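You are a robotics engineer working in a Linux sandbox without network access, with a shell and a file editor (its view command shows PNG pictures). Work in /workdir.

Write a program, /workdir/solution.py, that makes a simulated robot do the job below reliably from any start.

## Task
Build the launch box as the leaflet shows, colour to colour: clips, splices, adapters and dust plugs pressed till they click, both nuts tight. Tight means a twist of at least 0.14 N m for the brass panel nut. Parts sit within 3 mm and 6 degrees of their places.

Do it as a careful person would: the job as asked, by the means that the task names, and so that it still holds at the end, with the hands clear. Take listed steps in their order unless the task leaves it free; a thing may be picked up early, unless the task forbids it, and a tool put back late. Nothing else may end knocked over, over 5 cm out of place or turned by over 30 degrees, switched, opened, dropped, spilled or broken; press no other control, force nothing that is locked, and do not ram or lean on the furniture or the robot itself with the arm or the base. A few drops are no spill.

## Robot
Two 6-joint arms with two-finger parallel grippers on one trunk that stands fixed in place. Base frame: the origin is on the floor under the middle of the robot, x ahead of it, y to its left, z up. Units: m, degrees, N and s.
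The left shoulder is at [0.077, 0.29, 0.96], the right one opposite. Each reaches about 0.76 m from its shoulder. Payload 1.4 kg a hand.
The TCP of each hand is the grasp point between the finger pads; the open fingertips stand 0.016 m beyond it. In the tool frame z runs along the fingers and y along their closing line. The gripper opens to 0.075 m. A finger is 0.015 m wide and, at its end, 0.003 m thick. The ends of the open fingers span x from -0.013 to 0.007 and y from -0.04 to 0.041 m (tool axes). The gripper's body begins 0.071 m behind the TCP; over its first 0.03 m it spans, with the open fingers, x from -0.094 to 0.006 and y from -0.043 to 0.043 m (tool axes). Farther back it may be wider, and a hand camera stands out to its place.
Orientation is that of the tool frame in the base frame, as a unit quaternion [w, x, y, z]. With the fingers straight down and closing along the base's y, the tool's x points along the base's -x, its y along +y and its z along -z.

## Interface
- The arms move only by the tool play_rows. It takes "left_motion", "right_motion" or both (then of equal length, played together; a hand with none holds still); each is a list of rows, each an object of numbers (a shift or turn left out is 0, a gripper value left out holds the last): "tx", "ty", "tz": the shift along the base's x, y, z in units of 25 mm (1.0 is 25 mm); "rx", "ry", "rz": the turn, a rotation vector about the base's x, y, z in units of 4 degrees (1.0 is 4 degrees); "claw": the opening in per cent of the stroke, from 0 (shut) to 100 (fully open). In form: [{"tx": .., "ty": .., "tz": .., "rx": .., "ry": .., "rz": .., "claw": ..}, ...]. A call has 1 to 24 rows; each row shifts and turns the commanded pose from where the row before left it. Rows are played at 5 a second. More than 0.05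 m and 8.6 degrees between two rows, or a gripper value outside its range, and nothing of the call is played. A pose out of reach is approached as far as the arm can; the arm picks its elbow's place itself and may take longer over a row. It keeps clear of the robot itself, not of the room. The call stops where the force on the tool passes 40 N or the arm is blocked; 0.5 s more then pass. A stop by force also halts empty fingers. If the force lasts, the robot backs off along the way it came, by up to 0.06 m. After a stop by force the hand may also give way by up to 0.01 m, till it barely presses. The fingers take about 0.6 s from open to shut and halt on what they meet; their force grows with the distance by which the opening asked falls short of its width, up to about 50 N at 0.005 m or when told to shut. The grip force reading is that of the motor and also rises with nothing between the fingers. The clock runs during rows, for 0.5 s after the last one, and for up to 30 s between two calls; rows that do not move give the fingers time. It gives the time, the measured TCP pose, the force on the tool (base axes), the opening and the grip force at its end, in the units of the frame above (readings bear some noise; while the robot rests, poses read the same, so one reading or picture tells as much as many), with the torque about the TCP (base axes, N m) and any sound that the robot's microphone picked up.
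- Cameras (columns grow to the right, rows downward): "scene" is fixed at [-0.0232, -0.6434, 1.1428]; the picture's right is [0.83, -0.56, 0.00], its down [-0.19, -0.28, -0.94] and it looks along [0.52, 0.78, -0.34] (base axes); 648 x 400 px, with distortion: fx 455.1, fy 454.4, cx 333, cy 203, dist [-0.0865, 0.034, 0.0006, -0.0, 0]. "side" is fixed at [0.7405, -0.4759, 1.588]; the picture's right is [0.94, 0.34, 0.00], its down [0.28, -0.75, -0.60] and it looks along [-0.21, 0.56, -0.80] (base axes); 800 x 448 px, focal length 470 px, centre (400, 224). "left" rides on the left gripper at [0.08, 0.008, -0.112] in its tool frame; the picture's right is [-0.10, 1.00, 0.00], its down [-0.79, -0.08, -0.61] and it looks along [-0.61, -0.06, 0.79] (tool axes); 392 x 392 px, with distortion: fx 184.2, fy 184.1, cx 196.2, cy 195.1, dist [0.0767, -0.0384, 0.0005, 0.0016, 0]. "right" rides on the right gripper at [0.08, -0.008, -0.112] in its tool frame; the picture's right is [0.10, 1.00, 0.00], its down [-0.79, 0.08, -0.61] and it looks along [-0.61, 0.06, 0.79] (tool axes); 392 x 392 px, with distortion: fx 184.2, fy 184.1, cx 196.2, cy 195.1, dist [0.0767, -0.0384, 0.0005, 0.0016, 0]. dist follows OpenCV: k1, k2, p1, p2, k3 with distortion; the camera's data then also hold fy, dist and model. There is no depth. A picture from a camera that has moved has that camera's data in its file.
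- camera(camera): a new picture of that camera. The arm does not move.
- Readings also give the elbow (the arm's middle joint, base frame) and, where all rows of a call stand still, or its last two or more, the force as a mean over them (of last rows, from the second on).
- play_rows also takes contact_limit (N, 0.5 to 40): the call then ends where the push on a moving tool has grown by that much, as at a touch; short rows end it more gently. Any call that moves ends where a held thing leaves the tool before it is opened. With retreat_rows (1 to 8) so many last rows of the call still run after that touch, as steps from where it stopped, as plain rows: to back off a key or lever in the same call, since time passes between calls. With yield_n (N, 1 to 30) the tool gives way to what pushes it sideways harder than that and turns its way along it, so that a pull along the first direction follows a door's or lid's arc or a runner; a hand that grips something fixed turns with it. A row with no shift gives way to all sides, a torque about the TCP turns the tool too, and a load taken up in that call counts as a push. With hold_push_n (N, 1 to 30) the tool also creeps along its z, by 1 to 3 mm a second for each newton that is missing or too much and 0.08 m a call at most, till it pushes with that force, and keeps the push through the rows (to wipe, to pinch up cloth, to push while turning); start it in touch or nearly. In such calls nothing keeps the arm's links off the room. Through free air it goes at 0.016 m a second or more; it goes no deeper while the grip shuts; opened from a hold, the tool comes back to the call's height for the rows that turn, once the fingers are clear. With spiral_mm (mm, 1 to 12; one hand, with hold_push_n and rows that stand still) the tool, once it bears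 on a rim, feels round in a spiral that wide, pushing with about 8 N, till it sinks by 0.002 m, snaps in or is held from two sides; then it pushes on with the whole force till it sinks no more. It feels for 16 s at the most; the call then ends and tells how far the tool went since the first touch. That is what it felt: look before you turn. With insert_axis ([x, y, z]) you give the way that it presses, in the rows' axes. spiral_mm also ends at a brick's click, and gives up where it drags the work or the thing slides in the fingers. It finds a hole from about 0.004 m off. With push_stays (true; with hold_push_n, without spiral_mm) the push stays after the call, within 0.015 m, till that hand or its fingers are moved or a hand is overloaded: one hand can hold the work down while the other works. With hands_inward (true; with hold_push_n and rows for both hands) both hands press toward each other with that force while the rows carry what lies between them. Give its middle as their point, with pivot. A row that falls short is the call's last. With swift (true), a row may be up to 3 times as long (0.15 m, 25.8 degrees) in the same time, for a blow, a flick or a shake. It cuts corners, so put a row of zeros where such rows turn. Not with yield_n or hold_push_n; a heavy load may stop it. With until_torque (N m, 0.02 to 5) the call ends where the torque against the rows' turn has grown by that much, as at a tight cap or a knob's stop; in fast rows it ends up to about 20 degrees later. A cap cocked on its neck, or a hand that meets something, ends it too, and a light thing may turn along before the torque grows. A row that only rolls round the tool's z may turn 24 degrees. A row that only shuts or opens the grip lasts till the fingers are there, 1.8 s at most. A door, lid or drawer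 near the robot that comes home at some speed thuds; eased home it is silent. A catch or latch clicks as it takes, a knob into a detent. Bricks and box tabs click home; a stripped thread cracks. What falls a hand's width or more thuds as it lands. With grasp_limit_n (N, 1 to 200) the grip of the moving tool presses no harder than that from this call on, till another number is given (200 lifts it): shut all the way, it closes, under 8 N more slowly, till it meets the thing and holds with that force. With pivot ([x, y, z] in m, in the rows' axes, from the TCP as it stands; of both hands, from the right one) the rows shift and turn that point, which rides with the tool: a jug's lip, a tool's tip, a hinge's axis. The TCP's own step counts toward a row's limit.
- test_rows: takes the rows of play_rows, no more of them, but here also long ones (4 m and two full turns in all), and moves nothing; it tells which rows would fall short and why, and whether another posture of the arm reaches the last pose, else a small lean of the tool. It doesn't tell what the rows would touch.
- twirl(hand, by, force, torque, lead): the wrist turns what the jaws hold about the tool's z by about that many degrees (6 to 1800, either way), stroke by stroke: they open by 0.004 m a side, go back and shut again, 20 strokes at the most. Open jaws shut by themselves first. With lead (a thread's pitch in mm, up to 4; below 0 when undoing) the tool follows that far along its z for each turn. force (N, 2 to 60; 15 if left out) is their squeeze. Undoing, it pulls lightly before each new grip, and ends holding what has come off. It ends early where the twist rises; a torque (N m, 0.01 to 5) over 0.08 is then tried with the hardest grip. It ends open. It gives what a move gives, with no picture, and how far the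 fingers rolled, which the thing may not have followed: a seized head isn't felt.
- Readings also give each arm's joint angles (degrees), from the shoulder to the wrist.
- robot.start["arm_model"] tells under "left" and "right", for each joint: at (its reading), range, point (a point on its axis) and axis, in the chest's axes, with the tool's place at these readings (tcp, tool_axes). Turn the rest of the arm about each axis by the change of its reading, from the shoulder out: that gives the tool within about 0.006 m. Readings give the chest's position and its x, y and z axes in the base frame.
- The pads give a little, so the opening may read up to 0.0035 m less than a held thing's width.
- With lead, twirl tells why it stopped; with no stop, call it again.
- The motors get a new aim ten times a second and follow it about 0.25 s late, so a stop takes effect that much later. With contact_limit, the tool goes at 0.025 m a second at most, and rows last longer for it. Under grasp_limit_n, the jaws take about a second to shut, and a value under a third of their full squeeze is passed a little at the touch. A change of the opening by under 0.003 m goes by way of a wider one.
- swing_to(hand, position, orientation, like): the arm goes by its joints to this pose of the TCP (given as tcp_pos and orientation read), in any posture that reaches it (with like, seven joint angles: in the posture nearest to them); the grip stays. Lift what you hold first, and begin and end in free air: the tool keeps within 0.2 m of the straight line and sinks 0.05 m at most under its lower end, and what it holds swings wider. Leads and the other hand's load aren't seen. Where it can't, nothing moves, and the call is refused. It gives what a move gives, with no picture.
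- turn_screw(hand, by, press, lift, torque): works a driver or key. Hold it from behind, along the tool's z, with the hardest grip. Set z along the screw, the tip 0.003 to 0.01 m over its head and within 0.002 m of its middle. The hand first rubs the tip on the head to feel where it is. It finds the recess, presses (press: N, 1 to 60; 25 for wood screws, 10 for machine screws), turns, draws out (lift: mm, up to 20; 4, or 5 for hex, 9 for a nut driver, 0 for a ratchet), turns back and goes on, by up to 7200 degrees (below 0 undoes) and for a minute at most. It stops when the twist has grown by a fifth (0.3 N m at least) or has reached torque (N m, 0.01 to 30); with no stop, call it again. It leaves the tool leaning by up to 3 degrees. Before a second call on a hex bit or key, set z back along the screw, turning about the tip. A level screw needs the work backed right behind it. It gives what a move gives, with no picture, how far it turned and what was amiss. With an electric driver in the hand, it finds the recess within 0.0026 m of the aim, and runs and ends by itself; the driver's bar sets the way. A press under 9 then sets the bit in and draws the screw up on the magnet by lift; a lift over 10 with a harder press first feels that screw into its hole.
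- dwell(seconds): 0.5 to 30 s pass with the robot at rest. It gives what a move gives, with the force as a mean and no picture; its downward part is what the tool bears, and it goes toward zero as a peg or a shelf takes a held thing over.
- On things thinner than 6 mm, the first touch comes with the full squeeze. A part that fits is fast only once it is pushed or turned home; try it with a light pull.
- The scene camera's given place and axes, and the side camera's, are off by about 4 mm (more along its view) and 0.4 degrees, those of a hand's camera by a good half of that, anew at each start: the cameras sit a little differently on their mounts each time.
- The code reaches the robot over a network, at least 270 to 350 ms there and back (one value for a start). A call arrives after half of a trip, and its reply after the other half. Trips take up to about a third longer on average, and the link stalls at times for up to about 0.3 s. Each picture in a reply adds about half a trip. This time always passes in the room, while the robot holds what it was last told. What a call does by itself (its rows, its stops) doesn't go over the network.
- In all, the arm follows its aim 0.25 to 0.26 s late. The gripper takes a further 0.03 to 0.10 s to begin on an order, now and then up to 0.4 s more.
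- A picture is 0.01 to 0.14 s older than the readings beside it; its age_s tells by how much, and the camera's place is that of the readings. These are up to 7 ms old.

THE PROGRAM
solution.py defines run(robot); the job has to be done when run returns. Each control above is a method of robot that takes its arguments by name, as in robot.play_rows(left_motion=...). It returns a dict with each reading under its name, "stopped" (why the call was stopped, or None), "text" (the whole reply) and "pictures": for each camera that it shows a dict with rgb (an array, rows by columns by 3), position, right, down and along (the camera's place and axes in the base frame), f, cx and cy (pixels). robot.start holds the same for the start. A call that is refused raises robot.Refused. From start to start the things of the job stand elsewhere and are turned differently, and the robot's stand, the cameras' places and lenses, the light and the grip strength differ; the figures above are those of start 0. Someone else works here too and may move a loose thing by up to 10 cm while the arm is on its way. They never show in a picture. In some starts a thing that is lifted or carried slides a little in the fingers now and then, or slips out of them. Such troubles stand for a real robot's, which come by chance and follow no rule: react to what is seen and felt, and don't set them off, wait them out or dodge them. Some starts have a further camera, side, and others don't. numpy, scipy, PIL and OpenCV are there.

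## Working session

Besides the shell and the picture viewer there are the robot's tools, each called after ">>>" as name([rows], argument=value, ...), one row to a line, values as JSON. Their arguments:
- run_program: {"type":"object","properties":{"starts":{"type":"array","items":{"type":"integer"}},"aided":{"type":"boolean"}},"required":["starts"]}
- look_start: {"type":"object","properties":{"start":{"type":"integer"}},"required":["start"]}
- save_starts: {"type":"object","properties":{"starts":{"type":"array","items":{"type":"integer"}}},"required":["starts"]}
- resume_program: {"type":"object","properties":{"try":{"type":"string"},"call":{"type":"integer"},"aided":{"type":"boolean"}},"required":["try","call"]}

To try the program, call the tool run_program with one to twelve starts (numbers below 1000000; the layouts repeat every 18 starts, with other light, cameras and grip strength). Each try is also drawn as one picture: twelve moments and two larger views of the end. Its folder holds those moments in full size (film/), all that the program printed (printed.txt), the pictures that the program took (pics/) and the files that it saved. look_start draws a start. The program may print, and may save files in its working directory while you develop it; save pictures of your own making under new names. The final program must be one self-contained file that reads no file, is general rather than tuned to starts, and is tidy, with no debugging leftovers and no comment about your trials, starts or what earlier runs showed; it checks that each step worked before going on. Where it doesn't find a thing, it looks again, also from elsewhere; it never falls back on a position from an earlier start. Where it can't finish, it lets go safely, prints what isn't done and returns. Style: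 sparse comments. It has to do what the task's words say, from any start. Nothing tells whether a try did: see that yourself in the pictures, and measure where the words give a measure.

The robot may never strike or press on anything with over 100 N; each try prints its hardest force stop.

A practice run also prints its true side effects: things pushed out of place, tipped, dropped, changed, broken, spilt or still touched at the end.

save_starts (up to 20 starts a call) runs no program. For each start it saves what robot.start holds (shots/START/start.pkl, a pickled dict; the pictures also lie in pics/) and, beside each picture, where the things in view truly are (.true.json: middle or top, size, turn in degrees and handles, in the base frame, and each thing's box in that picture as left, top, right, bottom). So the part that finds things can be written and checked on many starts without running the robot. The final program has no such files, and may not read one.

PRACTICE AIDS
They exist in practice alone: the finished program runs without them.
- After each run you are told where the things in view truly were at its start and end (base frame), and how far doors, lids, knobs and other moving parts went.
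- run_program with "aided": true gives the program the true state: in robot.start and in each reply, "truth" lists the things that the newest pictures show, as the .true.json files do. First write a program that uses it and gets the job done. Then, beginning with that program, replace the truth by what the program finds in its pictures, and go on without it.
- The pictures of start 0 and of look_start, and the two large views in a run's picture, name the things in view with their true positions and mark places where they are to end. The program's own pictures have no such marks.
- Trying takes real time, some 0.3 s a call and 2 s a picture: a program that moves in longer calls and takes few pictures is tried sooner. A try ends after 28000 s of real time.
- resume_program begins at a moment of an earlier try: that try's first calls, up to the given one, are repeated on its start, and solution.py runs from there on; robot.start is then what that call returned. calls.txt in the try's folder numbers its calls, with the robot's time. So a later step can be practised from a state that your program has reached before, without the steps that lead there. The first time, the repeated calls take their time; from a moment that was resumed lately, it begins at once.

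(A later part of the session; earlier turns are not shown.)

```bash
cd /workdir; sed -n 333,380p src/g_job.py; cat src/e_plan.py
```

```text
        """Sets a thing down where the left arm can work with it; a patient shift first clears the way."""
        bench = self.bench
        holds = [(arm, g) for arm in (self.left, self.right) for g in grasps(bench, arm, thing, 40)]
        far = thing.kind in SHAPE and min(norm((thing.centre - arm.base)[:2]) for arm in (self.left, self.right)) > 0.69
        if far and all(g.cost > 24 and not g.blocker for _, g in holds):
            return self.rake(thing)
        move = transfer(bench, self.left, holds, thing, self.rng, aside)
        if patient and self.make_way(thing, move.grasp):
            return
        if thing.kind not in SHAPE:
            relative = inv(thing.T) @ move.grasp.tool
            self.clear(Thing('place', T=move.goal, form=thing.form), thing)
            move = move._replace(grasp=move.grasp._replace(tool=thing.T @ relative))
        self.take(move.arm, thing, move.grasp)
        self.set_down(move.arm, move.goal)
        if thing.kind not in SHAPE and apply(self.locate(thing), outline(thing))[:, 2].max() > TABLE + 8 * MM:
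            with bench.keeping_off(Thing('place', T=thing.T, form=thing.form)) as place:
                self.shift(thing)
            bench.notice(self.look_at(self.left, place.centre, OVERVIEW) or self.left.look())

    def clear(self, place, owner):
        bench = self.bench
        with bench.keeping_off(place):
            for _ in range(12):
                blocking = [t for t in bench.loose + [bench.panel] if t is not owner and not t.on
                            and place.spacing(apply(t.T, outline(t))).min() < 0.012]
                if not blocking:
                    return
                if blocking[0] is bench.panel:
                    self.locate(bench.panel)
                if blocking[0] is bench.panel or self.inspect(blocking[0]):
                    self.shift(blocking[0], aside=True)
        raise Trouble(f'no place can be cleared for the {owner.kind}')

    def slide_case(self):
        """Slides the shut case back within reach by the panel's handle."""
        bench, arm, case = self.bench, self.left, self.bench.case
        spots, costs = places(bench, case, self.rng, False)
        costs += norm(spots[:, :2] - case.T[:2, 3], axis=1) / 0.01 + abs(wrap(spots[:, 2] - yaw_of(case.T))) / rad(5)
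        goal = flat(*spots[costs.argmin()])
        self.clear(Thing('place', T=goal, form=CASE), case)
        self.locate(case)
        options = [(g.cost + arm.strain(goal @ inv(case.T) @ g.tool), g) for g in grasps(bench, arm, bench.panel, 20, True)]
        if not options:
            raise Trouble('the handle is out of reach')
        self.close_on(arm, bench.panel, min(options, key=lambda o: o[0])[1])
        grip = inv(arm.tool) @ case.T
        aim = goal @ inv(grip)
# ---------------------------------------------------------------- where to look from and how to get there

def viewpoints(bench, arm, target, distances, unlike=None):
    """Poses from which the hand camera sees the target clear of the hand, the best first."""
    ahead, options = bearing(target - arm.base), []
    for turn, pitch, gaze, distance in itertools.product(rad([0, -45, 45, -90, 90]), rad(range(-20, 51, 10)),
                                                         rad([2, 16]), distances):
        R = downward(ahead + turn, pitch)
        sight = R @ [-np.sin(gaze), 0, np.cos(gaze)]
        T = pose(R, target - distance * sight - R @ arm.camera[:3, 3])
        q = inverse(arm.side, T)
        angle = np.pi if unlike is None else norm(aligning(sight, unit(target - unlike.T[:3, 3])))
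        if slack(q) > 6 and q[2] > rad(34) and T[2, 3] > TABLE + 0.06 and angle > rad(12):
            cost = distance / 0.05 + (np.arccos(-sight[2]) / rad(22)) ** 2 + abs(q - arm.q).max() / rad(100)
            options.append((cost + max(0.0, 28 - np.degrees(angle)) / 2, T))
    for _, T in sorted(options, key=lambda o: o[0]):
        X = apply(T, hand_points(STROKE))
        if (slack(arm.solve(T)) > 2 and all(clearance(X, t, 0.03) > 0.025 for t in bench.things)
                and bench.in_plain_sight(apply(T, arm.camera[:3, 3]), target, 0.012)):
            yield T


def calibration_poses(arm, target, count, rng):
    """Poses with widely different wrist angles that all show the target."""
    out = []
    for _ in range(20000):
        R = rot(rad(rng.normal(0, 16, 3)) * [1, 1, 0]) @ downward(rng.uniform(-np.pi, np.pi))
        sight = R @ arm.camera[:3, :3] @ unit(np.array([rng.uniform(-0.5, 0.5), rng.uniform(-0.65, -0.25), 1]))
        T = pose(R, target - rng.uniform(0.2, 0.3) * sight - R @ arm.camera[:3, 3])
        q = inverse(arm.side, T)
        if slack(q) > 10 and q[2] > rad(42) and R[2, 2] < -0.75 and 0.86 < T[2, 3] < 0.97 and 0.3 < T[0, 3] < 0.62:
            out.append((q[5], T))
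            if len(out) == 5 * count:
                break
    return [T for _, T in sorted(out, key=lambda o: o[0] * np.sign(0.01 - arm.q[5]))[2::5]]


def outline(thing):
    """Points all over a thing's underside, in its own frame."""
    if thing.kind in SHAPE:
        return thing.form.hull
    x, y = (np.linspace(-s / 2, s / 2, int(s / 0.02) + 2) for s in thing.form.size[:2])
    return np.array(list(itertools.product(x, y, [0.0])))


def route(bench, arm, goal, opening):
    """Joint vectors that lead to the goal over everything on the table."""
    end = arm.solve(goal)
    if slack(end) < 0:
        raise Trouble('a pose is out of reach')
    X = hand_points(opening)[::3]
    if arm.load:
        X = np.r_[X, apply(arm.load.local, outline(arm.load))]

    def line(a, b):
        return list(np.linspace(a, b, int(abs((b - a) / rad([5, 6, 8, 8, 10, 20])).max()) + 2))

    def farthest(path):
        return max(apply(arm.tool_at(q, 0), X)[:, 0].max() for q in path)

    path = line(arm.q, end)
    if farthest(path) > max(0.67, farthest([arm.q, end]) + 0.01):
        via = np.r_[(arm.q[0] + end[0]) / 2, rad([40, 90, 50]), (arm.q[4:] + end[4:]) / 2]
        path = min(path, line(arm.q, via) + line(via, end)[1:], key=farthest)
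    lifts = []
    for q in path:
        Y = apply(arm.tool_at(q, 0), X)
        floor = np.full(len(Y), TABLE + (0.11 if bench.case.local is None else 0.05))
        if bench.case.local is not None and not bench.case.held:
            floor[bench.case.spacing(Y) < 0.035] = TABLE + (0.1 if bench.shut else 0.08)
        lifts.append(max(0.0, (floor + (0.012 if arm.weight else 0) - Y[:, 2]).max()))
    stops = []
    for i, q in enumerate(path):
        lift = max(lifts[max(i - 1, 0):i + 2])
        high = inverse(arm.side, shifted(forward(arm.side, q), UP * lift))
        stops.append(high if slack(high) > 1 else q + FREE[1] * lift / tool_jacobian(arm.side, q)[2, 1])
    return stops + [end]


# ---------------------------------------------------------------- the leaflet's steps

Step = namedtuple('Step', 'name kind hue frame seat')
# How far above its seat a part first meets it, and how far off it may be then (mm).
ENTRY = dict(spool=26.2, clip=7.8, splice=3, panel=8, nut=5.5, adapter=11, plug=7.6)
PLAY = dict(spool=0.9, clip=1.0, splice=1.5, panel=1.0, nut=1.6, adapter=0.7, plug=0.7)
STROKE_START, STROKE_ANGLE, THREAD = rad(-97), rad(205), rad(1530)


def leaflet():
    def at(xy, z):
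        return pose(p=np.array([*xy, z]) * MM)

    return ([Step(f'{k} spool', 'spool', CLASS[k], 'case', at(xy, 4)) for k, xy in HUBS.items()]
            + [Step(f'clip on the {k} spool', 'clip', RED, 'case', at(xy, 30.5)) for k, xy in HUBS.items()]
            + [Step(f'splice {i + 1}', 'splice', PURPLE, 'case', at(xy, 16.5)) for i, xy in enumerate(CRADLES)]
            + [Step('panel', 'panel', None, 'case', at((0, 0), LEDGE))]
            + [Step(f'nut {i + 1}', 'nut', WARM, 'case', at(xy, 52.5)) for i, xy in enumerate(STUDS)]
            + [Step(f'{k} adapter', 'adapter', CLASS[k], 'panel', at(xy, -9)) for k, xy in PORTS.items()]
            + [Step(f'{k} dust plug', 'plug', CLASS[k], 'panel', at(xy, 9)) for k, xy in PORTS.items()])


STEPS = leaflet()
PANEL_STEP = next(s for s in STEPS if s.kind == 'panel')


# ---------------------------------------------------------------- grasps and places

# Where the fingertips go (mm), the axis along which they close (None: any), width, length and a cost.
Hold = namedtuple('Hold', 'point axis width length cost')
HOLDS = dict(
    spool=[Hold((0, 0, 16), None, 56, 0, 0)],
    clip=[Hold((0, 0, 4), None, 23.7, 0, 0)],
    nut=[Hold((0, 0, 8), None, 21.2, 0, 0)],
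    splice=[Hold((x, 0, 2), 1, 6.1, 25, abs(x) / 3) for x in (0, -9, 9)] + [Hold((0, 0, 1.5), 0, 37.8, 6, 3)],
    adapter=[Hold((0, 0, 16), 1, 11.2, 13, 0), Hold((0, 0, 17), 0, 13.1, 11, 1)],
    plug=[Hold((0, 0, 13), 1, 5.7, 11, 0), Hold((0, 0, 13), 0, 11.3, 6, 1.5)],
    panel=[Hold((0, 14, 12), 1, 13.3, 0, 0), Hold((0, 14, 16), 0, 65, 0, 2)],
    case=[Hold((0, y, 32), 1, 3, 0, 0) for y in (-66.5, 66.5)] + [Hold((x, 14, 32), 0, 3, 0, 1) for x in (-101.5, 101.5)])
SCRAPING = 30
LYING_HOLD = dict(spool=13, clip=6, nut=12, splice=3, adapter=21, plug=16)
Grasp = namedtuple('Grasp', 'cost tool grip opening width blocker square', defaults=[None, False])
Move = namedtuple('Move', 'cost arm grasp goal')


def hand_at(point, yaw, pitch, roll=0.0):
    """The tool's pose that has the pads over a point and their lowest corner level with it."""
    R = downward(yaw, pitch) @ rot_z(roll)
    T = pose(R, point - R @ [np.interp(pitch, rad([-25, 0, 20, 55]), [-5, -1, 2, 11]) * MM, 0, TIP])
    return shifted(T, UP * (point[2] - apply(T, [[-5 * MM, 0, TIP], [6 * MM, 0, TIP]])[:, 2].min()))


def body_height(tool):
    return (BODY @ tool[2, :3]).min() + tool[2, 3] - TABLE


def lowness(tool):
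    """A cost for the nearness of the hand's body and camera to the table."""
    height = body_height(tool)
    return 4 * max(0.0, 1 - height / 0.012) ** 2 if height > MM else np.inf


def crowding(things, tool, *openings):
    """A cost for the hand's nearness to things, and the loose part that is in its way."""
    fingers, body = apply(tool, np.vstack([fingers_at(w) for w in openings])), apply(tool, BODY)
    cost, blocker = 0.0 if fingers[:, 2].min() > TABLE + 0.5 * MM else np.inf, None
    for thing in things:
        over = np.maximum(thing.spacing(body), body[:, 2] - thing.hull[:, 2].max()).min()
        room = min(clearance(fingers, thing, 8 * MM), over - 2 * MM)
        cost += 6 * (1 - max(room, 0) / (8 * MM)) ** 2
        if room < 0.5 * MM and thing.kind == 'tray':
            cost += SCRAPING
        elif room < 0.5 * MM:
            if thing.on or thing.kind not in SHAPE:
                return np.inf, None
            cost, blocker = cost + 20, thing
    return cost, blocker


def attitudes(thing, distance, square):
    """The pitches and rolls of the hand to try, each with how far short of the hold it may stop."""
    small = thing.kind in SHAPE
    if square and small:
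        return [(0.0, 0.0, 0.0)]
    if distance < 0.66:
        pitches = [0, 10, 20, 28, 36, 43, 48, 53] + [-20, -30, -38] * int(tilt_of(thing.T) > rad(20))
        return [(p, 0.0, 0.0) for p in rad(pitches)] + [(p, 0.0, 5 * MM) for p in rad([43, 53]) if small]
    shorts = np.array([0, 2, 4, 6] if small else [0, 3, 6, 9]) * MM
    return itertools.product(rad([40, 45, 49, 52, *range(54, 63)]), rad([0, -18, 18] if small else [0]), shorts)


def reaches(arm, thing, hold, square):
    """The ways to put the fingers on a hold, each as a cost, the tool's pose, the grip and the span to be opened."""
    T, small, tilt = thing.T, thing.kind in SHAPE, tilt_of(thing.T)
    perched, top = thing.kind == 'splice' and not thing.grounded, thing.hull[:, 2].max()
    point, skews = apply(T, np.array(hold.point) * MM), rad([0, -15, 15, -30, 30] if small and not square else [0])
    if tilt > rad(150) and thing.kind == 'adapter':
        point = apply(T, UP * 9 * MM)
    elif tilt > rad(20):
        point = apply(T, np.array([hold.point[0], 0, LYING_HOLD[thing.kind]]) * MM)
        point[2] = max(point[2] - 4 * MM, TABLE + thing.lift + 1.5 * MM)
    point, out = point - UP * 2.5 * MM * perched, (point - arm.base) * [1, 1, 0]
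    if hold.axis is not None:
        axes = [T[:3, hold.axis]]
    elif np.sin(tilt) > 0.3:
        axes = [unit(np.cross(UP, T[:3, 2]))]
    else:
        axes, skews = [rot_z(bearing(out) + a)[:, 1] for a in rad(range(0, 180, 15))], [0]
    for axis, side, skew in itertools.product(axes, (-1, 1), skews):
        yaw = bearing(axis) - side * np.pi / 2 + skew
        if norm(out) > 0.66 and abs(wrap(yaw - bearing(out))) > rad(50) or norm(out) > 0.76:
            continue
        for pitch, roll, short in attitudes(thing, norm(out), square):
            tool = hand_at(point - short * rot_z(yaw)[:, 0], yaw, pitch, roll)
            rise = np.clip(2 * MM - body_height(tool), 0, max(0.0, top - point[2] - 4 * MM))
            tool, turn = shifted(tool, UP * rise), aligning(side * axis, tool[:3, 1])
            flaws = norm(turn) / rad(15), pitch / rad(35), roll / rad(10), rise / (2 * MM), short / MM / (2.7 if small else 5)
            cost = hold.cost + 15 * (perched and hold.axis == 1) + np.sum(np.square(flaws)) + arm.strain(tool) + lowness(tool)
            if cost < np.inf and norm(turn) < rad(42):
                cost += 7 * sum(apart(tool, F, 8 * MM, 25) < 1 for F in thing.failed)
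                yield cost, tool, inv(tool) @ turned(T, turn, point), (hold.width + hold.length * np.sin(norm(turn))) * MM


def grasps(bench, arm, thing, count, square=False):
    """The cheapest ways to pick a thing up. Square ones close on its faces, a part's with an upright hand."""
    small, found = thing.kind in SHAPE, []
    options = [(*way, hold.width * MM) for hold in HOLDS[thing.kind][:1 if square and small else None]
               for way in reaches(arm, thing, hold, square)]
    others = [t for t in bench.things if t is not thing and (t.kind != 'tray' or thing.lift < 3 * MM)]
    for cost, tool, grip, span, width in sorted(options, key=lambda o: o[0])[:400]:
        if len(found) == count and cost > found[-1].cost - 1:
            break
        cost += 8 * (small and not bench.in_plain_sight(apply(tool, arm.camera[:3, 3]), thing.centre, 8 * MM))
        for opening, extra in ((min(span + 0.016, STROKE), 0), (min(span + 0.009, STROKE), 2)):
            near, blocker = crowding(others, tool, opening, width + 3 * MM)
            if near < (SCRAPING if square else np.inf) and clearance(apply(tool, hand_points(opening)), thing, MM) > 0.5 * MM:
                found.append(Grasp(cost + near + extra, tool, grip, opening, width, blocker, square))
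            if near < 2:
                break
        found = sorted(found, key=lambda g: g.cost)[:count]
    return found


def raking(bench, arm, part):
    """The pose in which the shut hand, rolled on its side, lays its fingertips on a far part."""
    out, others = unit((part.centre - arm.base) * [1, 1, 0]), [t for t in bench.things if t is not part]
    top, options = np.r_[part.centre[:2], part.hull[:, 2].max()], []
    for pitch, roll, beyond in itertools.product(rad(range(48, 67, 2)), rad([-90, 90]), np.arange(0, 13, 3) * MM):
        R = downward(bearing(out), pitch) @ rot_z(roll)
        tool = pose(R, top + beyond * (out - 0.4 * UP) - R @ [0, 0, TIP] + 2 * MM * UP)
        cost = arm.strain(tool) + lowness(shifted(tool, -UP * 4 * MM)) + crowding(others, tool, 0.0)[0] - beyond / (2 * MM)
        options.append((cost, tool))
    cost, tool = min(options, key=lambda o: o[0])
    if cost == np.inf:
        raise Trouble(f'the {part.kind} lies out of reach')
    return tool


def pinched(part, tool, grip):
    """A part's pose once the fingers have turned and drawn it into line."""
    T, closing = part.T, tool[:3, 1]
    turn = aligning(T[:3, :3] @ grip[1, :3], closing)
    if not part.form.lathed or norm(turn) > rad(10):
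        T = turned(T, turn, apply(tool, [0, 0, TIP]))
    return shifted(T, closing * (closing @ (tool @ grip - T)[:3, 3]))


def seating(bench, arm, step, grip, width):
    """The cost of the best way round for a part in its seat, and that pose in the seat's frame."""
    F, thing = getattr(bench, step.frame).T, FORM[step.kind]
    turns = [0] if step.kind == 'panel' else range(0, 360, 10 if thing.lathed else 180)
    fitted = [t for t in bench.frames + bench.on_show() if not t.held and t.kind != step.kind or t.on is bench.panel]
    options = []
    for seat in (step.seat @ pose(rot_z(rad(a))) for a in turns):
        tool = F @ seat @ inv(grip)
        cost = arm.strain(tool) + arm.strain(shifted(tool, UP * (ENTRY[step.kind] * MM + 0.03)))
        if cost < np.inf:
            roll = inverse(arm.side, inv(arm.trunk()) @ tool)[5] - arm.rig.x[5]
            if step.kind == 'nut':
                cost = ((roll - STROKE_START) / rad(5)) ** 2
            else:
                cost += 2 * np.exp(-(roll / rad(35)) ** 2) + norm((apply(tool, arm.camera[:3, 3]) - F[:3, 3])[:2]) / 0.06
            options.append((cost, seat, tool))
    best = np.inf, None
    for cost, seat, tool in sorted(options, key=lambda o: o[0]):
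        if cost < best[0]:
            best = min(best, (cost + crowding(fitted, tool, width + 8 * MM)[0], seat), key=lambda o: o[0])
    return best


def direct(bench, arm, thing, step):
    """The best grasp with which the thing can go straight into its seat, or None."""
    if thing.kind in SHAPE and (tilt_of(thing.T) > rad(6) or thing.lift > 3 * MM or not thing.grounded):
        return None
    options = grasps(bench, arm, thing, 1 if thing.kind in SHAPE else 20, square=True)
    options = [g._replace(cost=g.cost + seating(bench, arm, step, g.grip, g.width)[0]) for g in options
               if -g.tool[2, 2] > np.cos(rad(40))]
    return min((g for g in options if g.cost < np.inf), key=lambda g: g.cost, default=None)


def places(bench, thing, rng, aside):
    """Random places for a thing, as x, y and yaw, with their costs; those of a part are for its middle."""
    base, small, count = shoulder('left'), thing.kind in SHAPE, 4000
    radius, ahead, yaw = rng.uniform([0.33, rad(-65), -np.pi], [0.62, rad(45), np.pi], (count, 3)).T
    if thing is bench.case:
        radius, ahead = rng.uniform([0.37, rad(-35)], [0.44, rad(35)], (count, 2)).T
        yaw = ahead + rng.choice([-0.5, 0.5], count) * np.pi + rng.normal(0, rad(15), count)
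    xy = base[:2] + radius[:, None] * np.c_[np.cos(ahead), np.sin(ahead)]

    def laid_out(X):
        Z = (xy @ [1, 1j])[:, None] + np.exp(1j * yaw)[:, None] * (X[:, :2] @ [1, 1j])
        return np.dstack([Z.real, Z.imag, np.full(Z.shape, TABLE)])

    X, girth = (laid_out(np.zeros((1, 3))), thing.girth) if small else (laid_out(outline(thing)), 0.0)
    cost = np.where(bench.from_edge(X).min(1) < girth + (0.035 if small else 0.012), np.inf, 0.0)
    for other in bench.things + bench.reserved:
        if other is not thing and not other.on:
            room = other.spacing(X).min(1) - girth
            movable = not small and not thing.held and (other.kind in SHAPE or other is bench.panel)
            cost += np.where(room > 0.015, 0, (12 if other is bench.panel else 3) if movable else np.inf)
            cost += np.clip(1 - room / (0.055 if other is bench.case else 0.04), 0, 1) ** 2 * (5 if small else 1.5)
    if thing is bench.case:
        seats = np.array([s.seat[:3, 3] for s in STEPS])
        reach = norm((laid_out(seats) - base)[..., :2], axis=2)
        cost += np.exp((reach.max(1) - 0.445) / 0.008) + np.exp((0.345 - reach.min(1)) / 0.008)
        cost += np.clip(0.22 - xy[:, 1], 0, None) / 0.04
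    elif small:
        cost += np.where(radius < 0.45, ((radius - 0.39) / 0.06) ** 2, 8 + 30 * (radius - 0.45))
        cost += 3 * (aside & (xy[:, 1] < 0.35))
    else:
        cost += ((radius - 0.48) / 0.1) ** 2
    order = np.argsort(cost)[:min(np.isfinite(cost).sum(), 1200)]
    return np.c_[xy, yaw][order], cost[order]


def levelled(tool):
    """The tool turned so that its closing line is level."""
    return turned(tool, aligning(tool[:3, 1], unit(tool[:3, 1] * [1, 1, 0])), tool[:3, 3])


def tiltings(thing, tool, grip):
    """Turns about the closing line that are worth making before a thing is set down, each with a cost."""
    T, axis = tool @ grip, tool[:3, 1]
    lean = np.arctan2(np.cross(UP, T[:3, 2]) @ axis, T[2, 2])
    if abs(T[:3, 2] @ axis) > 0.5:
        return [(0.0, 30)]
    if abs(lean) < rad(20):
        return [(-lean, 0)]
    across = abs(np.cross(axis, T[:3, 2]) @ T[:3, :3])[:2]
    tipping = min(np.arctan2(across @ thing.form.half[0, :2], thing.form.middle[2]), rad(40))
    out = [(np.sign(lean) * share * tipping - lean, 5 * share ** 2) for share in (0, 0.3, 0.6)]
    return out + [(-np.sign(lean) * rad(75), 14 + across @ thing.form.size[:2] / 0.004) if abs(lean) > rad(135) else (0.0, 15)]


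def prospect(bench, worker, thing, goal):
    """A cost for what remains to be done with a thing once it stands at the goal."""
    kept = thing.local, thing.on, thing.grounded
    thing.local, thing.on, thing.grounded = goal, None, True
    if thing.kind in SHAPE:
        thing.local = flat(goal[0, 3], goal[1, 3], yaw_of(goal))
        cost = min([8.0] + [0.5 * g.cost for g in grasps(bench, worker, thing, 1, square=True)])
    else:
        grasp = bench.panel.local is not None and not bench.shut and direct(bench, worker, bench.panel, PANEL_STEP)
        cost = min(0.3 * grasp.cost if grasp else np.inf, 5 if thing is bench.case else 14)
    thing.local, thing.on, thing.grounded = kept
    return cost


def transfer(bench, worker, holds, thing, rng, aside=False):
    """The best Move for a thing, by a random search over holds (an arm and a grasp) and places."""
    spots, costs = places(bench, thing, rng, aside)
    ways = sorted(((g.cost + extra, arm, g, rot(level[:3, 1] * turn) @ (level @ g.grip)[:3, :3], extra < 10)
                   for arm, g in holds for level in [levelled(g.tool)] for turn, extra in tiltings(thing, level, g.grip)),
                  key=lambda w: w[0])
    others = [t for t in bench.things if t is not thing and (thing.kind in SHAPE or t.kind not in SHAPE)]
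    best, looks = Move(np.inf, None, None, None), 0
    for u, v in rng.random((4000 if ways and len(spots) else 0, 2)):
        cost, arm, grasp, R, upright = ways[int(len(ways) * u ** 1.5)]
        i = int(len(spots) * v ** 2.5)
        cost += costs[i] * (1 if upright else 0.2)
        if cost >= best.cost or looks > 40:
            continue
        R = rot_z(spots[i, 2] - bearing(R[:, 0] if upright else R[:, 2])) @ R
        goal = pose(R, np.r_[spots[i, :2] - (R @ thing.form.middle)[:2], TABLE - (thing.form.hull @ R[2]).min()])
        drop = max(0.0, TABLE + 1.1 * MM - apply(goal @ inv(grasp.grip), hand_points(grasp.width + 0.012))[:, 2].min())
        goal = shifted(goal, UP * drop)
        tool = goal @ inv(grasp.grip)
        cost += arm.strain(tool) + lowness(tool) + drop / MM
        if not upright:
            home = arm.base - goal[:3, 3]
            cost += (wrap(spots[i, 2] - bearing(home)) / rad(30)) ** 2 + ((norm(home[:2]) - 0.46) / 0.06) ** 2
        if cost < best.cost:
            cost += arm.strain(shifted(tool, UP * 0.04)) + crowding(others, tool, grasp.width + 0.012)[0]
        if cost < best.cost and upright:
            cost, looks = cost + prospect(bench, worker, thing, goal), looks + 1
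        if cost < best.cost:
            best = Move(cost, arm, grasp, goal)
    if best.arm is None:
        raise Trouble(f'no way to move the {thing.kind}')
    return best


def next_offset(tried, play):
    """The offset most likely to find a hole that was missed at those tried (mm)."""
    grid = np.mgrid[-3:3.1:0.25, -3:3.1:0.25].reshape(2, -1).T
    belief = (1 + norm(grid, axis=1) ** 2 / 2) ** -2.5
    for miss in tried:
        belief *= 1 - 0.9 * np.exp(-(norm(grid - miss, axis=1) / play) ** 4)
    return grid[np.argmax(np.exp(-(norm(grid[:, None] - grid, axis=2) / play) ** 2) @ belief)]
```

```bash
cd /workdir; cat src/c_arm.py; cat tmp/w.py
```

```text
# ---------------------------------------------------------------- arms

STROKE = 0.075
TIP = 0.0155
CHEST = np.array([0.06, 0.0, 0.96])
BACKLASH = rad([0.17, 0.04, 0, 0, 0.05, 0.03])
FRICTION = rad([0.26, 0.85, 0.55, 0.42, 0.35, 0.45])
READY = rad([0, 22, 85, 70, 0, 0])
STIFFNESS = np.array([150, 150, 150, 13, 13, 11])
SCATTER = rad([0.025, 0.09, 0.11, 0.07, 0.07, 0.03])


# Along a finger in the tool's frame: z, the x of its flared edge, its thickness (mm).
FINGER = np.array([(15.5, -5, 2), (0, -19, 4.5), (-20, -37, 11), (-40, -57, 21), (-50, -72, 27), (-58, -96, 33)])


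def finger_points():
    out = []
    for z in np.r_[15.5:-1:-3.1, -4:-60:-6]:
        back, thick = (np.interp(-z, -FINGER[:, 0], FINGER[:, i]) for i in (1, 2))
        out += [(x, y, z) for x in np.linspace(back, 6, 4 + int(-back / 9)) for y in (0, thick)]
    one = np.array(out) * MM
    return np.r_[one, one * [1, -1, 1]]


def hand_pieces(width):
    """The corners of the convex pieces that the hand's own camera sees of it."""
    rings = [np.array([(x, width / MM / 2 + y, z) for x in (back, 6) for y in (0, thick)]) for z, back, thick in FINGER]
    body = np.array(list(itertools.product((-96, 8), (-52, 52), (-56, -100))))
    return [np.r_[a, b] * [1, e, 1] * MM for a, b in zip(rings, rings[1:]) for e in (-1, 1)] + [body * MM]


def body_points():
    body = itertools.product(np.linspace(-96, 8, 7), np.linspace(-46, 46, 7), (-66, -100))
    camera = [(x + 12 * np.cos(a), y, z + 12 * np.sin(a)) for x, z in ((80, -112), (89, -123), (60, -125), (35, -130))
              for y in (-24, -8, 8, 24) for a in np.arange(-1, 4) * np.pi / 6]
    wrist = itertools.product((-80, -8), (-36, 0, 36), (-130, -170))
    return np.array([*body, *camera, *wrist]) * MM


BODY = body_points()
FINGER_PAIR = finger_points()


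def fingers_at(width):
    return FINGER_PAIR + np.repeat([1, -1], len(FINGER_PAIR) // 2)[:, None] * [0, width / 2, 0]


def hand_points(width):
    return np.r_[fingers_at(width), BODY]


class Trouble(Exception):
    """A step went wrong in a way that looking again may mend."""


class Rig:
    """Kalman filter over the trunk's lean, each arm's errors and the places of case and panel."""
    SLOT = {'left': np.r_[0:27, 54:57], 'right': np.r_[27:57], 'case': np.r_[57:60], 'panel': np.r_[60:63]}

    def __init__(self):
        # Per joint: offset, flex under gravity, play under gravity; then the camera's mount and the arm's base.
        mean = np.r_[rad([0] * 6 + [0, .05, .04, .2, .15, 0] + [0, 0, 0, .07, .08, 0] + [0] * 6), 0, 0, -4 * MM]
        spread = np.r_[rad([.5, .7, .8, 2.3, 1.3, 2.3, 0, .025, .07, .1, .2, 0, 0, 0, 0, .07, .04, .05]),
                       [2.2 * MM] * 3, rad([.25] * 3), 7 * MM, 4 * MM, 3 * MM]
        self.x = np.r_[mean, mean, 0, -0.015, 0, np.zeros(6)]
        self.P = np.diag(np.r_[spread, spread, 0.004, 0.006, 0.006, np.ones(6)] ** 2)

    def place(self, name):
        return flat(*self.x[self.SLOT[name]])

    def reset(self, name, T, shift=0.03, turn=0.2):
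        i = self.SLOT[name]
        self.x[i] = T[0, 3], T[1, 3], yaw_of(T)
        self.P[i], self.P[:, i] = 0, 0
        self.P[i, i] = np.array([shift, shift, turn]) ** 2

    def update(self, view, name, M, information):
        """Takes in a sighting M of case or panel; False if it does not fit what is known."""
        arm = view.arm
        i = np.r_[self.SLOT[arm.side], self.SLOT[name]]

        def misfit(v):
            camera = arm.tool_at(view.q, view.lash, v) @ twist(v[33:]) @ arm.mount(v)
            return untwist(inv(flat(*v[30:33])) @ camera @ M)

        x = self.x
        for _ in range(2):
            r, J = jacobian(misfit, np.r_[x[i], np.zeros(6)], 1e-5)
            noise = J[:, 33:] * np.repeat([0.4 * MM, rad(0.11)], 3)
            H = np.zeros((6, len(x)))
            H[:, i] = J[:, :33]
            S = H @ self.P @ H.T + noise @ noise.T + 4 * np.linalg.inv(information)
            gain = self.P @ H.T @ np.linalg.inv(S)
            surprise = r + H @ (self.x - x)
            x = self.x - gain @ surprise
        if surprise @ np.linalg.solve(S, surprise) > 40:
            return False
        self.x, self.P = x, self.P - gain @ S @ gain.T
        return True


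def between(A, B, s):
    return pose(rot(s * rotvec(B[:3, :3] @ A[:3, :3].T)) @ A[:3, :3], A[:3, 3] + s * (B[:3, 3] - A[:3, 3]))


def gap(A, B):
    """Shift and turn from A to B in the base's axes."""
    return np.r_[B[:3, 3] - A[:3, 3], rotvec(B[:3, :3] @ A[:3, :3].T)]


def apart(A, B, shift, degrees):
    return norm(gap(A, B) / np.repeat([shift, rad(degrees)], 3))


class Arm:
    """q holds the joints as read, aim the joints as commanded, tool the true pose of the TCP."""
    WEIGHT = np.array([1 / MM, 1 / MM, 0.6 / MM, 1 / rad(1.6), 1 / rad(1.6), 1 / rad(1.0)])

    def __init__(self, robot, side, rig):
        self.robot, self.side, self.rig = robot, side, rig
        self.base = shoulder(side)
        self.lash = np.zeros(6)
        self.stiction = FRICTION[:, None] * [-1, 1] - rad([0, 0.2, 0, 0.05, 0, 0])[:, None]
        self.load, self.weight, self.held_width = None, 0.0, 0.0
        self.clicked, self.clear, self.relaxed = False, True, False
        self.q = None
        self.read(robot.start)
        self.aim = self.q
        self.camera = self.reported = inv(forward(side, self.q)) @ View(robot.start['pictures'][side]).T

    def read(self, reply):
        j, e = reply[self.side + '_joint angles'], SIGN[self.side]
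        w, *xyz = reply[self.side + '_orientation']
        q = self.fused(rad([e * j[0], j[1], j[3], j[4], e * (j[5] - 90), e * j[6]]),
                       pose(Rotation.from_quat([*xyz, w]).as_matrix(), reply[self.side + '_tcp_pos']))
        if self.q is not None:
            self.lash = np.clip(self.lash - (q - self.q), -BACKLASH, BACKLASH)
        self.q, self.reply = q, reply
        self.width = reply[self.side + '_grip_width']
        self.force = np.array(reply[self.side + '_force'])
        self.listen(reply)

    def listen(self, reply):
        """A part snaps as it clicks home and pops as it comes out again."""
        for sound in re.findall(r'\b(snap|pop)\b', reply.get('text', '')):
            self.clicked = sound == 'snap'

    def call(self, control, **arguments):
        self.clear = self.relaxed = False
        try:
            self.read(getattr(self.robot, control)(**arguments))
        except self.robot.Refused as refusal:
            raise Trouble(f'{control} was refused: {refusal}')

    @property
    def lag(self):
        """How far each joint's command must lead, backward and forward, to move it."""
        if not self.weight:
            return self.stiction
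        return self.stiction + (self.levers(self.load.local)[2] * self.weight / STIFFNESS)[:, None]

    def fused(self, q, T):
        """Joint angles that agree best with their rounded readings and with the tool's pose."""
        weight = 1 / np.repeat([0.07 * MM, rad(0.04)], 3)
        J = tool_jacobian(self.side, q) * weight[:, None]
        return q + np.linalg.solve(J.T @ J + np.eye(6) / rad(0.04) ** 2, J.T @ (gap(forward(self.side, q), T) * weight))

    def error(self, q, lash, x=None):
        x = self.rig.x[Rig.SLOT[self.side]] if x is None else x
        g = gravity(self.side, q)
        return x[:6] + x[6:12] * g + x[12:18] * np.tanh(g / 0.05) + lash

    def tool_at(self, q, lash, x=None):
        return self.trunk(x) @ forward(self.side, q + self.error(q, lash, x))

    def trunk(self, x=None):
        x = self.rig.x[Rig.SLOT[self.side]] if x is None else x
        return shifted(turned(np.eye(4), x[27:30], CHEST), x[24:27])

    def mount(self, x=None):
        x = self.rig.x[Rig.SLOT[self.side]] if x is None else x
        return self.camera @ twist(x[18:24])

    @property
    def tool(self):
        return self.tool_at(self.q, self.lash)

    def strain(self, T):
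        """A cost for being near the joints' limits or full stretch at T."""
        q = inverse(self.side, inv(self.trunk()) @ T)
        if q is not None:
            q = q - self.rig.x[Rig.SLOT[self.side]][:6]
        if slack(q) < 2.5:
            return np.inf
        beyond = np.maximum(Q_LOW - q, q - Q_HIGH)
        return 4 * np.exp(beyond / rad([8, 8, 16, 6, 20, 8])).sum() + 8 * np.exp(beyond[2] / rad(6))

    def within_reach(self, T):
        """T, drawn in by a few millimetres if the arm does not stretch that far."""
        inward = unit((self.base - T[:3, 3]) * [1, 1, 0])
        for short in np.arange(7) * MM:
            if self.strain(shifted(T, short * inward)) < np.inf:
                return shifted(T, short * inward)
        raise Trouble('a pose is out of reach')

    def above(self, T, height):
        """The pose from which a dip by that height ends at T."""
        q = self.solve(T)
        if q is None:
            raise Trouble('a pose is out of reach')
        return self.tool_at(q + np.eye(6)[1] * height / tool_jacobian(self.side, q)[2, 1], 0)

    def solve(self, T):
        """Joint readings that put the true TCP at T, or None."""
        q = inverse(self.side, inv(self.trunk()) @ T)
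        return None if q is None else q - self.error(q - self.error(q, 0), 0)

    def play(self, stops, opening=None, pace=0.04, **options):
        """Commands a run through joint vectors, in rows no longer than pace; returns the last reply."""
        aims, turn = [self.aim], rad(18 if options.get('swift') else 8)
        for q in stops:
            q0 = aims[-1]
            poses = [forward(self.side, q0 + (q - q0) * s) for s in np.linspace(0, 1, 9)]
            steps = np.array([gap(a, b) for a, b in zip(poses, poses[1:])])
            n = int(8 * max(norm(steps[:, :3], axis=1).max() / pace, norm(steps[:, 3:], axis=1).max() / turn)) + 1
            aims += [q0 + (q - q0) * (k + 1) / n for k in range(n)]
        for first in range(0, len(aims) - 1, 24):
            part = aims[first:first + 25]
            poses = [forward(self.side, q) for q in part]
            rows = [dict(zip(('tx', 'ty', 'tz', 'rx', 'ry', 'rz'), (gap(a, b) / np.repeat([0.025, rad(4)], 3)).tolist()))
                    for a, b in zip(poses, poses[1:])]
            if opening is not None:
                rows[0]['claw'] = float(np.clip(100 * opening / STROKE, 0, 100))
            self.call('play_rows', **{self.side + '_motion': rows}, **options)
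            self.aim, reply = part[-1], self.reply
            stop = reply['stopped'] or 'out of reach' in reply['text'] and 'out of reach'
            if stop:
                self.relax()
                if 'until_torque' in options:
                    break
                raise Trouble(f'the {self.side} arm stopped: {stop}')
        return reply

    def grip(self, opening, **options):
        self.play([self.aim], opening, **options)

    def push(self, force):
        self.call('play_rows', **{self.side + '_motion': [{}] * 10}, hold_push_n=force)

    def sweep(self, stops, opening=None, pace=0.04):
        self.play(stops, opening, pace, **({} if self.load else {'swift': True}))
        for _ in range(3):
            if abs(self.aim - self.q).max() > rad(2.5):
                self.call('dwell', seconds=0.5)
        self.take_up_lash()

    def take_up_lash(self):
        """After a long move each joint trails its aim in the way that it went last."""
        self.lash = -BACKLASH * np.tanh((self.aim - self.q) / rad(0.1))

    def swing(self, aim):
        """Sets the joints' aims exactly, which rows do not."""
        aim, e = np.clip(aim, Q_LOW + rad(0.3), Q_HIGH - rad(0.3)), SIGN[self.side]
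        T, a = forward(self.side, aim), np.degrees(aim).tolist()
        *xyz, w = Rotation.from_matrix(T[:3, :3]).as_quat().tolist()
        self.call('swing_to', hand=self.side, position=T[:3, 3].tolist(), orientation=[w, *xyz],
                  like=[e * a[0], a[1], 0.0, a[2], a[3], 90 + e * a[4], e * a[5]])
        self.aim = self.q if self.reply['stopped'] else aim

    def relax(self):
        """Commands the arm to where it is, so that no joint is about to slip."""
        if not self.relaxed:
            self.swing(self.q + self.lag.mean(1))
        self.relaxed = True

    def levers(self, grip=np.eye(4)):
        points, axes, T = chain(self.side, self.q + self.error(self.q, 0))
        return np.vstack([np.cross(axes, (T @ grip)[:3, 3] - points).T, axes.T])

    def correction(self, goal, grip=np.eye(4), weight=WEIGHT, joints=range(6), later=()):
        """The joint turns that gain more than their stick and slip would cost, and the present miss.

        Joints in later are left for a later move but count as free."""
        J, e = self.levers(grip) * weight[:, None], gap(self.tool @ grip, goal) * weight
        scatter = (norm(J, axis=0) * SCATTER) ** 2
        options = []
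        for n in range(len(joints) + 1):
            for free in map(list, itertools.combinations(joints, n)):
                dq = np.zeros(6)
                dq[free + list(later)] = np.linalg.lstsq(J[:, free + list(later)], e, rcond=1e-4)[0]
                rest = e - J @ dq
                beyond = np.maximum(Q_LOW - self.q - dq, self.q + dq - Q_HIGH) + rad(1.5)
                dq[list(later)] = 0
                options.append((rest @ rest + scatter[free].sum() + 1e4 * (beyond[free] > 0).sum(), dq, rest))
        return min(options, key=lambda o: o[0])[1], options[0][2] / weight

    def lead(self, way):
        return way * np.maximum(way * np.where(way > 0, self.lag[:, 1], self.lag[:, 0]), way * (self.aim - self.q))

    def learn(self, way, before):
        trail = self.aim - self.q - (self.lag - self.stiction)[:, 0]
        for j in np.flatnonzero(way * (self.q - before) > rad(0.05)):
            seen = way[j] * np.clip(way[j] * trail[j], 0.2 * FRICTION[j], 1.8 * FRICTION[j])
            self.stiction[j, int(way[j] > 0)] += 0.3 * (seen - self.stiction[j, int(way[j] > 0)])

    def nudge(self, dq, free_air=True):
        """Turns joints by dq, allowing for friction and backlash; the others keep their aim."""
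        way, before = np.sign(dq), self.q
        self.swing(np.where(way, self.q + dq + self.lash + way * BACKLASH + self.lead(way), self.aim))
        if self.reply['stopped']:
            raise Trouble(f"the {self.side} arm stopped: {self.reply['stopped']}")
        if free_air:
            self.learn(way, before)

    def dip(self, depth, grip=np.eye(4), free_air=False):
        """Lowers or lifts by the shoulder alone, along an arc that is known beforehand."""
        self.nudge(np.eye(6)[1] * -depth / self.levers(grip)[2, 1], free_air)

    def touch_down(self, depths):
        """Dips by one depth after the other till the hand or its load bears on something; tells whether it does."""
        for depth in depths:
            goal = self.tool[2, 3] - depth
            self.dip(depth)
            if self.tool[2, 3] - goal > 2 * MM:
                return True
        return False

    def glide(self, goal, pace=0.012, free_air=True):
        """A straight move, as far as the arm reaches, in which each joint's command leads by its friction."""
        start, before = self.tool, self.q
        d = gap(start, goal)
        n = int(max(norm(d[:3]) / pace, norm(d[3:]) / rad(300 * pace))) + 1
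        q, aims, lag = before, [], self.lag
        way = np.sign(self.correction(goal)[0]) if norm(d[:3]) < 0.03 else np.ones(6)
        free = way != 0
        for k in range(n):
            T, last = between(start, goal, (k + 1) / n), q
            for _ in range(4):
                J = tool_jacobian(self.side, q) * self.WEIGHT[:, None] * free
                e = gap(self.tool_at(q, np.where(free, -BACKLASH * way, self.lash)), T) * self.WEIGHT
                step = np.linalg.lstsq(J, e, rcond=1e-4)[0]
                q = np.clip(q + step / max(1, abs(step).max() / 0.1), Q_LOW + rad(1), Q_HIGH - rad(1))
                way = np.where(q > last, 1, -1) * free
            if norm(gap(self.tool_at(q, 0), T) * self.WEIGHT) > 6:
                break
            lead = np.where(way > 0, lag[:, 1], lag[:, 0])
            if k == 0:
                aims.append(np.where(free, before + 0.8 * lead, self.aim))
            aims.append(np.where(free, np.clip(q + lead, Q_LOW, Q_HIGH), self.aim))
        self.play(aims or [self.aim])
        if free_air:
            self.learn(way, before)

    def roll(self, start, angle, about, **options):
        """Turns the tool from the pose start about an upright axis."""
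        steps = np.linspace(0, angle, int(abs(angle) / rad(14 if options.get('swift') else 6)) + 2)
        path = [self.solve(turned(start, UP * a, about)) for a in steps]
        if any(q is None for q in path):
            raise Trouble('no room to turn the wrist')
        path = np.array(path) + (self.q - path[0]) * np.linspace(1, 0, len(path))[:, None] ** 4
        way = np.tanh(np.gradient(path, axis=0) / rad(0.05))
        reply = self.play(path + self.lag.mean(1) + way * (0.4 * np.ptp(self.lag, axis=1) + BACKLASH), **options)
        self.take_up_lash()
        return reply

    def settle(self, goal, grip=np.eye(4), weight=WEIGHT, tolerance=1.0, tries=5, **joints):
        """Nudges until the weighted miss is within tolerance; returns that miss."""
        for left in range(tries, -1, -1):
            dq, miss = self.correction(goal, grip, weight, **joints)
            if not left or norm(miss * weight) < tolerance or not dq.any():
                return miss
            self.nudge(dq)

    def look(self):
        """A picture taken with the arm at rest."""
        for _ in range(4):
            reply = self.robot.camera(camera=self.side)
            self.listen(reply)
            view = View(reply['pictures'][self.side])
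            steady = apart(forward(self.side, self.q) @ self.reported, view.T, 1.4 * MM, 0.45) < 1
            if not steady:
                self.call('dwell', seconds=0.5)
            self.reported = inv(forward(self.side, self.q)) @ view.T
            if steady:
                break
        view.arm, view.q, view.lash, view.width = self, self.q, self.lash, self.width
        self.locate(view)
        return view

    def locate(self, view):
        view.tool = self.tool_at(view.q, view.lash)
        view.T = view.tool @ self.mount()
        view.fingers = view.covered([apply(view.tool, X) for X in hand_pieces(view.width + 1.5 * MM)])
        view.hand = view.hidden = grown(view.fingers, 3)
# ---- development run
import functools, builtins
TRACE = sys.stdout if 'fake' in os.getcwd() else open('trace.txt', 'w')
def print(*a): builtins.print(*a, file=TRACE, flush=True)
def brief(t):
    if t is None or t.local is None: return '-'
    return '%s/%s(%.0f,%.0f,%.1f y%.0f t%.0f)' % (t.kind, t.hue, *(t.centre[:2] * 1e3), t.lift * 1e3, deg(yaw_of(t.T)), deg(tilt_of(t.T)))
DEPTH = [0]
def traced(name):
    f = getattr(Job, name)
    @functools.wraps(f)
    def g(job, *a, **k):
        r = job.left.robot; t0 = time.process_time()
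        args = ' '.join(x.name if isinstance(x, Step) else brief(x) if isinstance(x, Thing) else x.side if isinstance(x, Arm) else 'G(c%.1f p%.0f o%.0f)' % (x.cost, deg(np.arccos(-x.tool[2, 2])), x.opening * 1e3) if isinstance(x, Grasp) else '' for x in a)
        print('%5.0f #%d %s%s %s' % (r.t, r.n, ' ' * DEPTH[0], name, args)); DEPTH[0] += 1
        if name in ('do', 'search', 'set_down', 'shift', 'inspect') and (len(NT) >= MAXT[0] or r.t > MAXT[1]): raise Enough()
        if name == 'do':
            r.tag = a[0].name; save(job, 'st_%d' % r.n)
        try: out = f(job, *a, **k)
        finally: DEPTH[0] -= 1
        if name == 'inspect': print('         ', ' ' * DEPTH[0], '->', out, brief(a[0]))
        if name == 'take': print('         ', ' ' * DEPTH[0], '-> width %.1f' % (a[0].width * 1e3), 'grip', untwist(inv(a[2].grip) @ a[1].local) / np.repeat([MM, rad(1)], 3))
        if name == 'survey': print('  case', brief(job.bench.case), 'panel', brief(job.bench.panel), '\n  ', ' '.join(brief(p) for p in job.bench.parts + job.bench.fixtures))
        return out
    setattr(Job, name, g)
for n in 'survey bring_case locate inspect take set_down shift clear fit tighten do slide_case rake'.split(): traced(n)
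def register():
    if 'S' not in sys.modules or sys.modules['S'].Job is not Job:
        import types
        m = sys.modules['S'] = types.ModuleType('S'); m.__dict__.update(globals())
        for v in list(globals().values()):
            if isinstance(v, type) and v.__module__ == __name__: v.__module__ = 'S'
def save(job, name):
    register(); r = job.left.robot
    for a in (job.left, job.right): a.robot = None
    try: pickle.dump(job, open(name + '.pkl', 'wb'))
    except Exception as e: print('save failed', e)
    for a in (job.left, job.right): a.robot = r
def touched(job, step, aim, mouth, touches, sunk):
    arm = job.left; D = inv(mouth) @ touches[-1] @ arm.load.local
    R = touches[-1][:3, :3].T; off = R @ (touches[-1] @ arm.load.local - mouth)[:3, 3] / MM; rd = touches[-1][:3, :3].T @ getattr(job.bench, step.frame).T[:3, :3].T @ unit((arm.tool[:3, 3] - arm.base) * [1, 1, 0])
    print('         touch %d aim' % len(touches), (R @ (aim - mouth)[:3, 3] / MM)[:2], 'at', off[:2], 'out', rd[:2], 'rot', deg(rotvec(D[:3, :3])), 'sunk %.1f' % (sunk / MM), 'F', arm.force, 'J6 %.0f' % deg(arm.q[5]))
Job.touched = touched
def stroked(job, nut, angle, reply): print('         stroke %.0f total %.0f Tz %.2f' % (deg(angle), deg(angle + nut.turned), reply['left_torque'][2]), 'F', np.array(reply['left_force']), (reply['stopped'] or '')[11:40])
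Job.stroked = stroked
_dih = Job.depth_in_hand
def dih(job, view, part):
    d = _dih(job, view, part)
    if sys._getframe(1).f_code.co_name == 'fit' and part.kind in SHAPE and abs(d - part.depth) > 2e-3: print('         slid %.1f' % ((d - part.depth) * 1e3), 'pic', view.index)
    return d
Job.depth_in_hand = dih
_ca = Job.came_along
def ca(job, *a):
    out = _ca(job, *a)
    if out: print('         CAME ALONG')
    return out
Job.came_along = ca
def run(robot):
    r = Spy(robot)
    if RESUME:
        register(); job = pickle.load(open('/workdir/runs/%s/%s.pkl' % RESUME, 'rb')); r.n = int(RESUME[1][3:]); r.t = robot.start.get('time', 0); MAXT[1] += r.t
        for a in (job.left, job.right): a.robot = r
    else: job = Job(r)
    JOB.append(job)
    try: (PLAN or Job.build)(job)
    except Enough: print('ENOUGH')
    except Exception: print(traceback.format_exc())
    finally:
        print('END t %.0f calls %d cpu %.0f pics %d' % (r.t, r.n, time.process_time(), len(LOG)))
        builtins.print('troubles', len(NT), 'last', r.tag)
        pickle.dump(LOG, open('log.pkl', 'wb'))
JOB = []
PLAN = RESUME = None
def overlay(job, view, k=2):
    img = cv2.resize(np.uint8(view.rgb), None, fx=k, fy=k, interpolation=cv2.INTER_CUBIC); b = job.bench
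    def dots(uv, c):
        for u, v in (uv + .5) * k - .5: cv2.circle(img, (int(u * 16), int(v * 16)), 10, c, -1, cv2.LINE_AA, 4)
    for f in b.frames:
        try: dots(view.pixel(apply(f.T, visible_edges(view, b.model(f), inv(view.T) @ f.T)[0])), (0, 255, 0))
        except Exception: pass
    for p in b.parts:
        if (p.centre - view.T[:3, 3]) @ view.T[:3, 2] > .03: dots(view.pixel(p.hull), (255, 255, 255) if p.on else (255, 0, 255))
    return img
_ti = Trouble.__init__
def ti(self, *a):
    _ti(self, *a)
    if JOB and VIEW and sys._getframe(1).f_code.co_name not in ('transfer',):
        if 'fingers' in a[0] or 'slipped' in a[0] or 'go in' in a[0]: JOB[0].active.look()
        NT.append(1); n = JOB[0].left.robot.n; cv2.imwrite('trouble_%d.png' % n, overlay(JOB[0], VIEW[0])[..., ::-1]); save(JOB[0], 'tr_%d' % n)
Trouble.__init__ = ti
VIEW = []; NT = []; MAXT = [16, 3800]
class Enough(Exception): pass
_look2 = Arm.look
def look2(a):
    v = _look2(a); VIEW[:] = [v]; LOG[-1]['tag'] = '%s %s' % (a.robot.tag, sys._getframe(1).f_code.co_name)
    if JOB: LOG[-1]['things'] = [(t.kind, t.hue, t.T.copy(), 'held' if t.held else t.on and t.on.kind) for t in JOB[0].bench.frames + JOB[0].bench.parts]
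    return v
Arm.look = look2
_spot = Bench.spot
def spot(b, view, frame, *a, **k):
    out = _spot(b, view, frame, *a, **k)
    if hasattr(view, 'index'): LOG[view.index].setdefault('spot', []).append((frame.kind, out[0], out[1]))
    if out[1] < .68 and sys._getframe(1).f_code.co_name not in ('calibrate', '<genexpr>') and sys._getframe(2).f_code.co_name != 'search': print('            weak %s %.2f pic %d' % (frame.kind, out[1], view.index))
    return out
Bench.spot = spot
```

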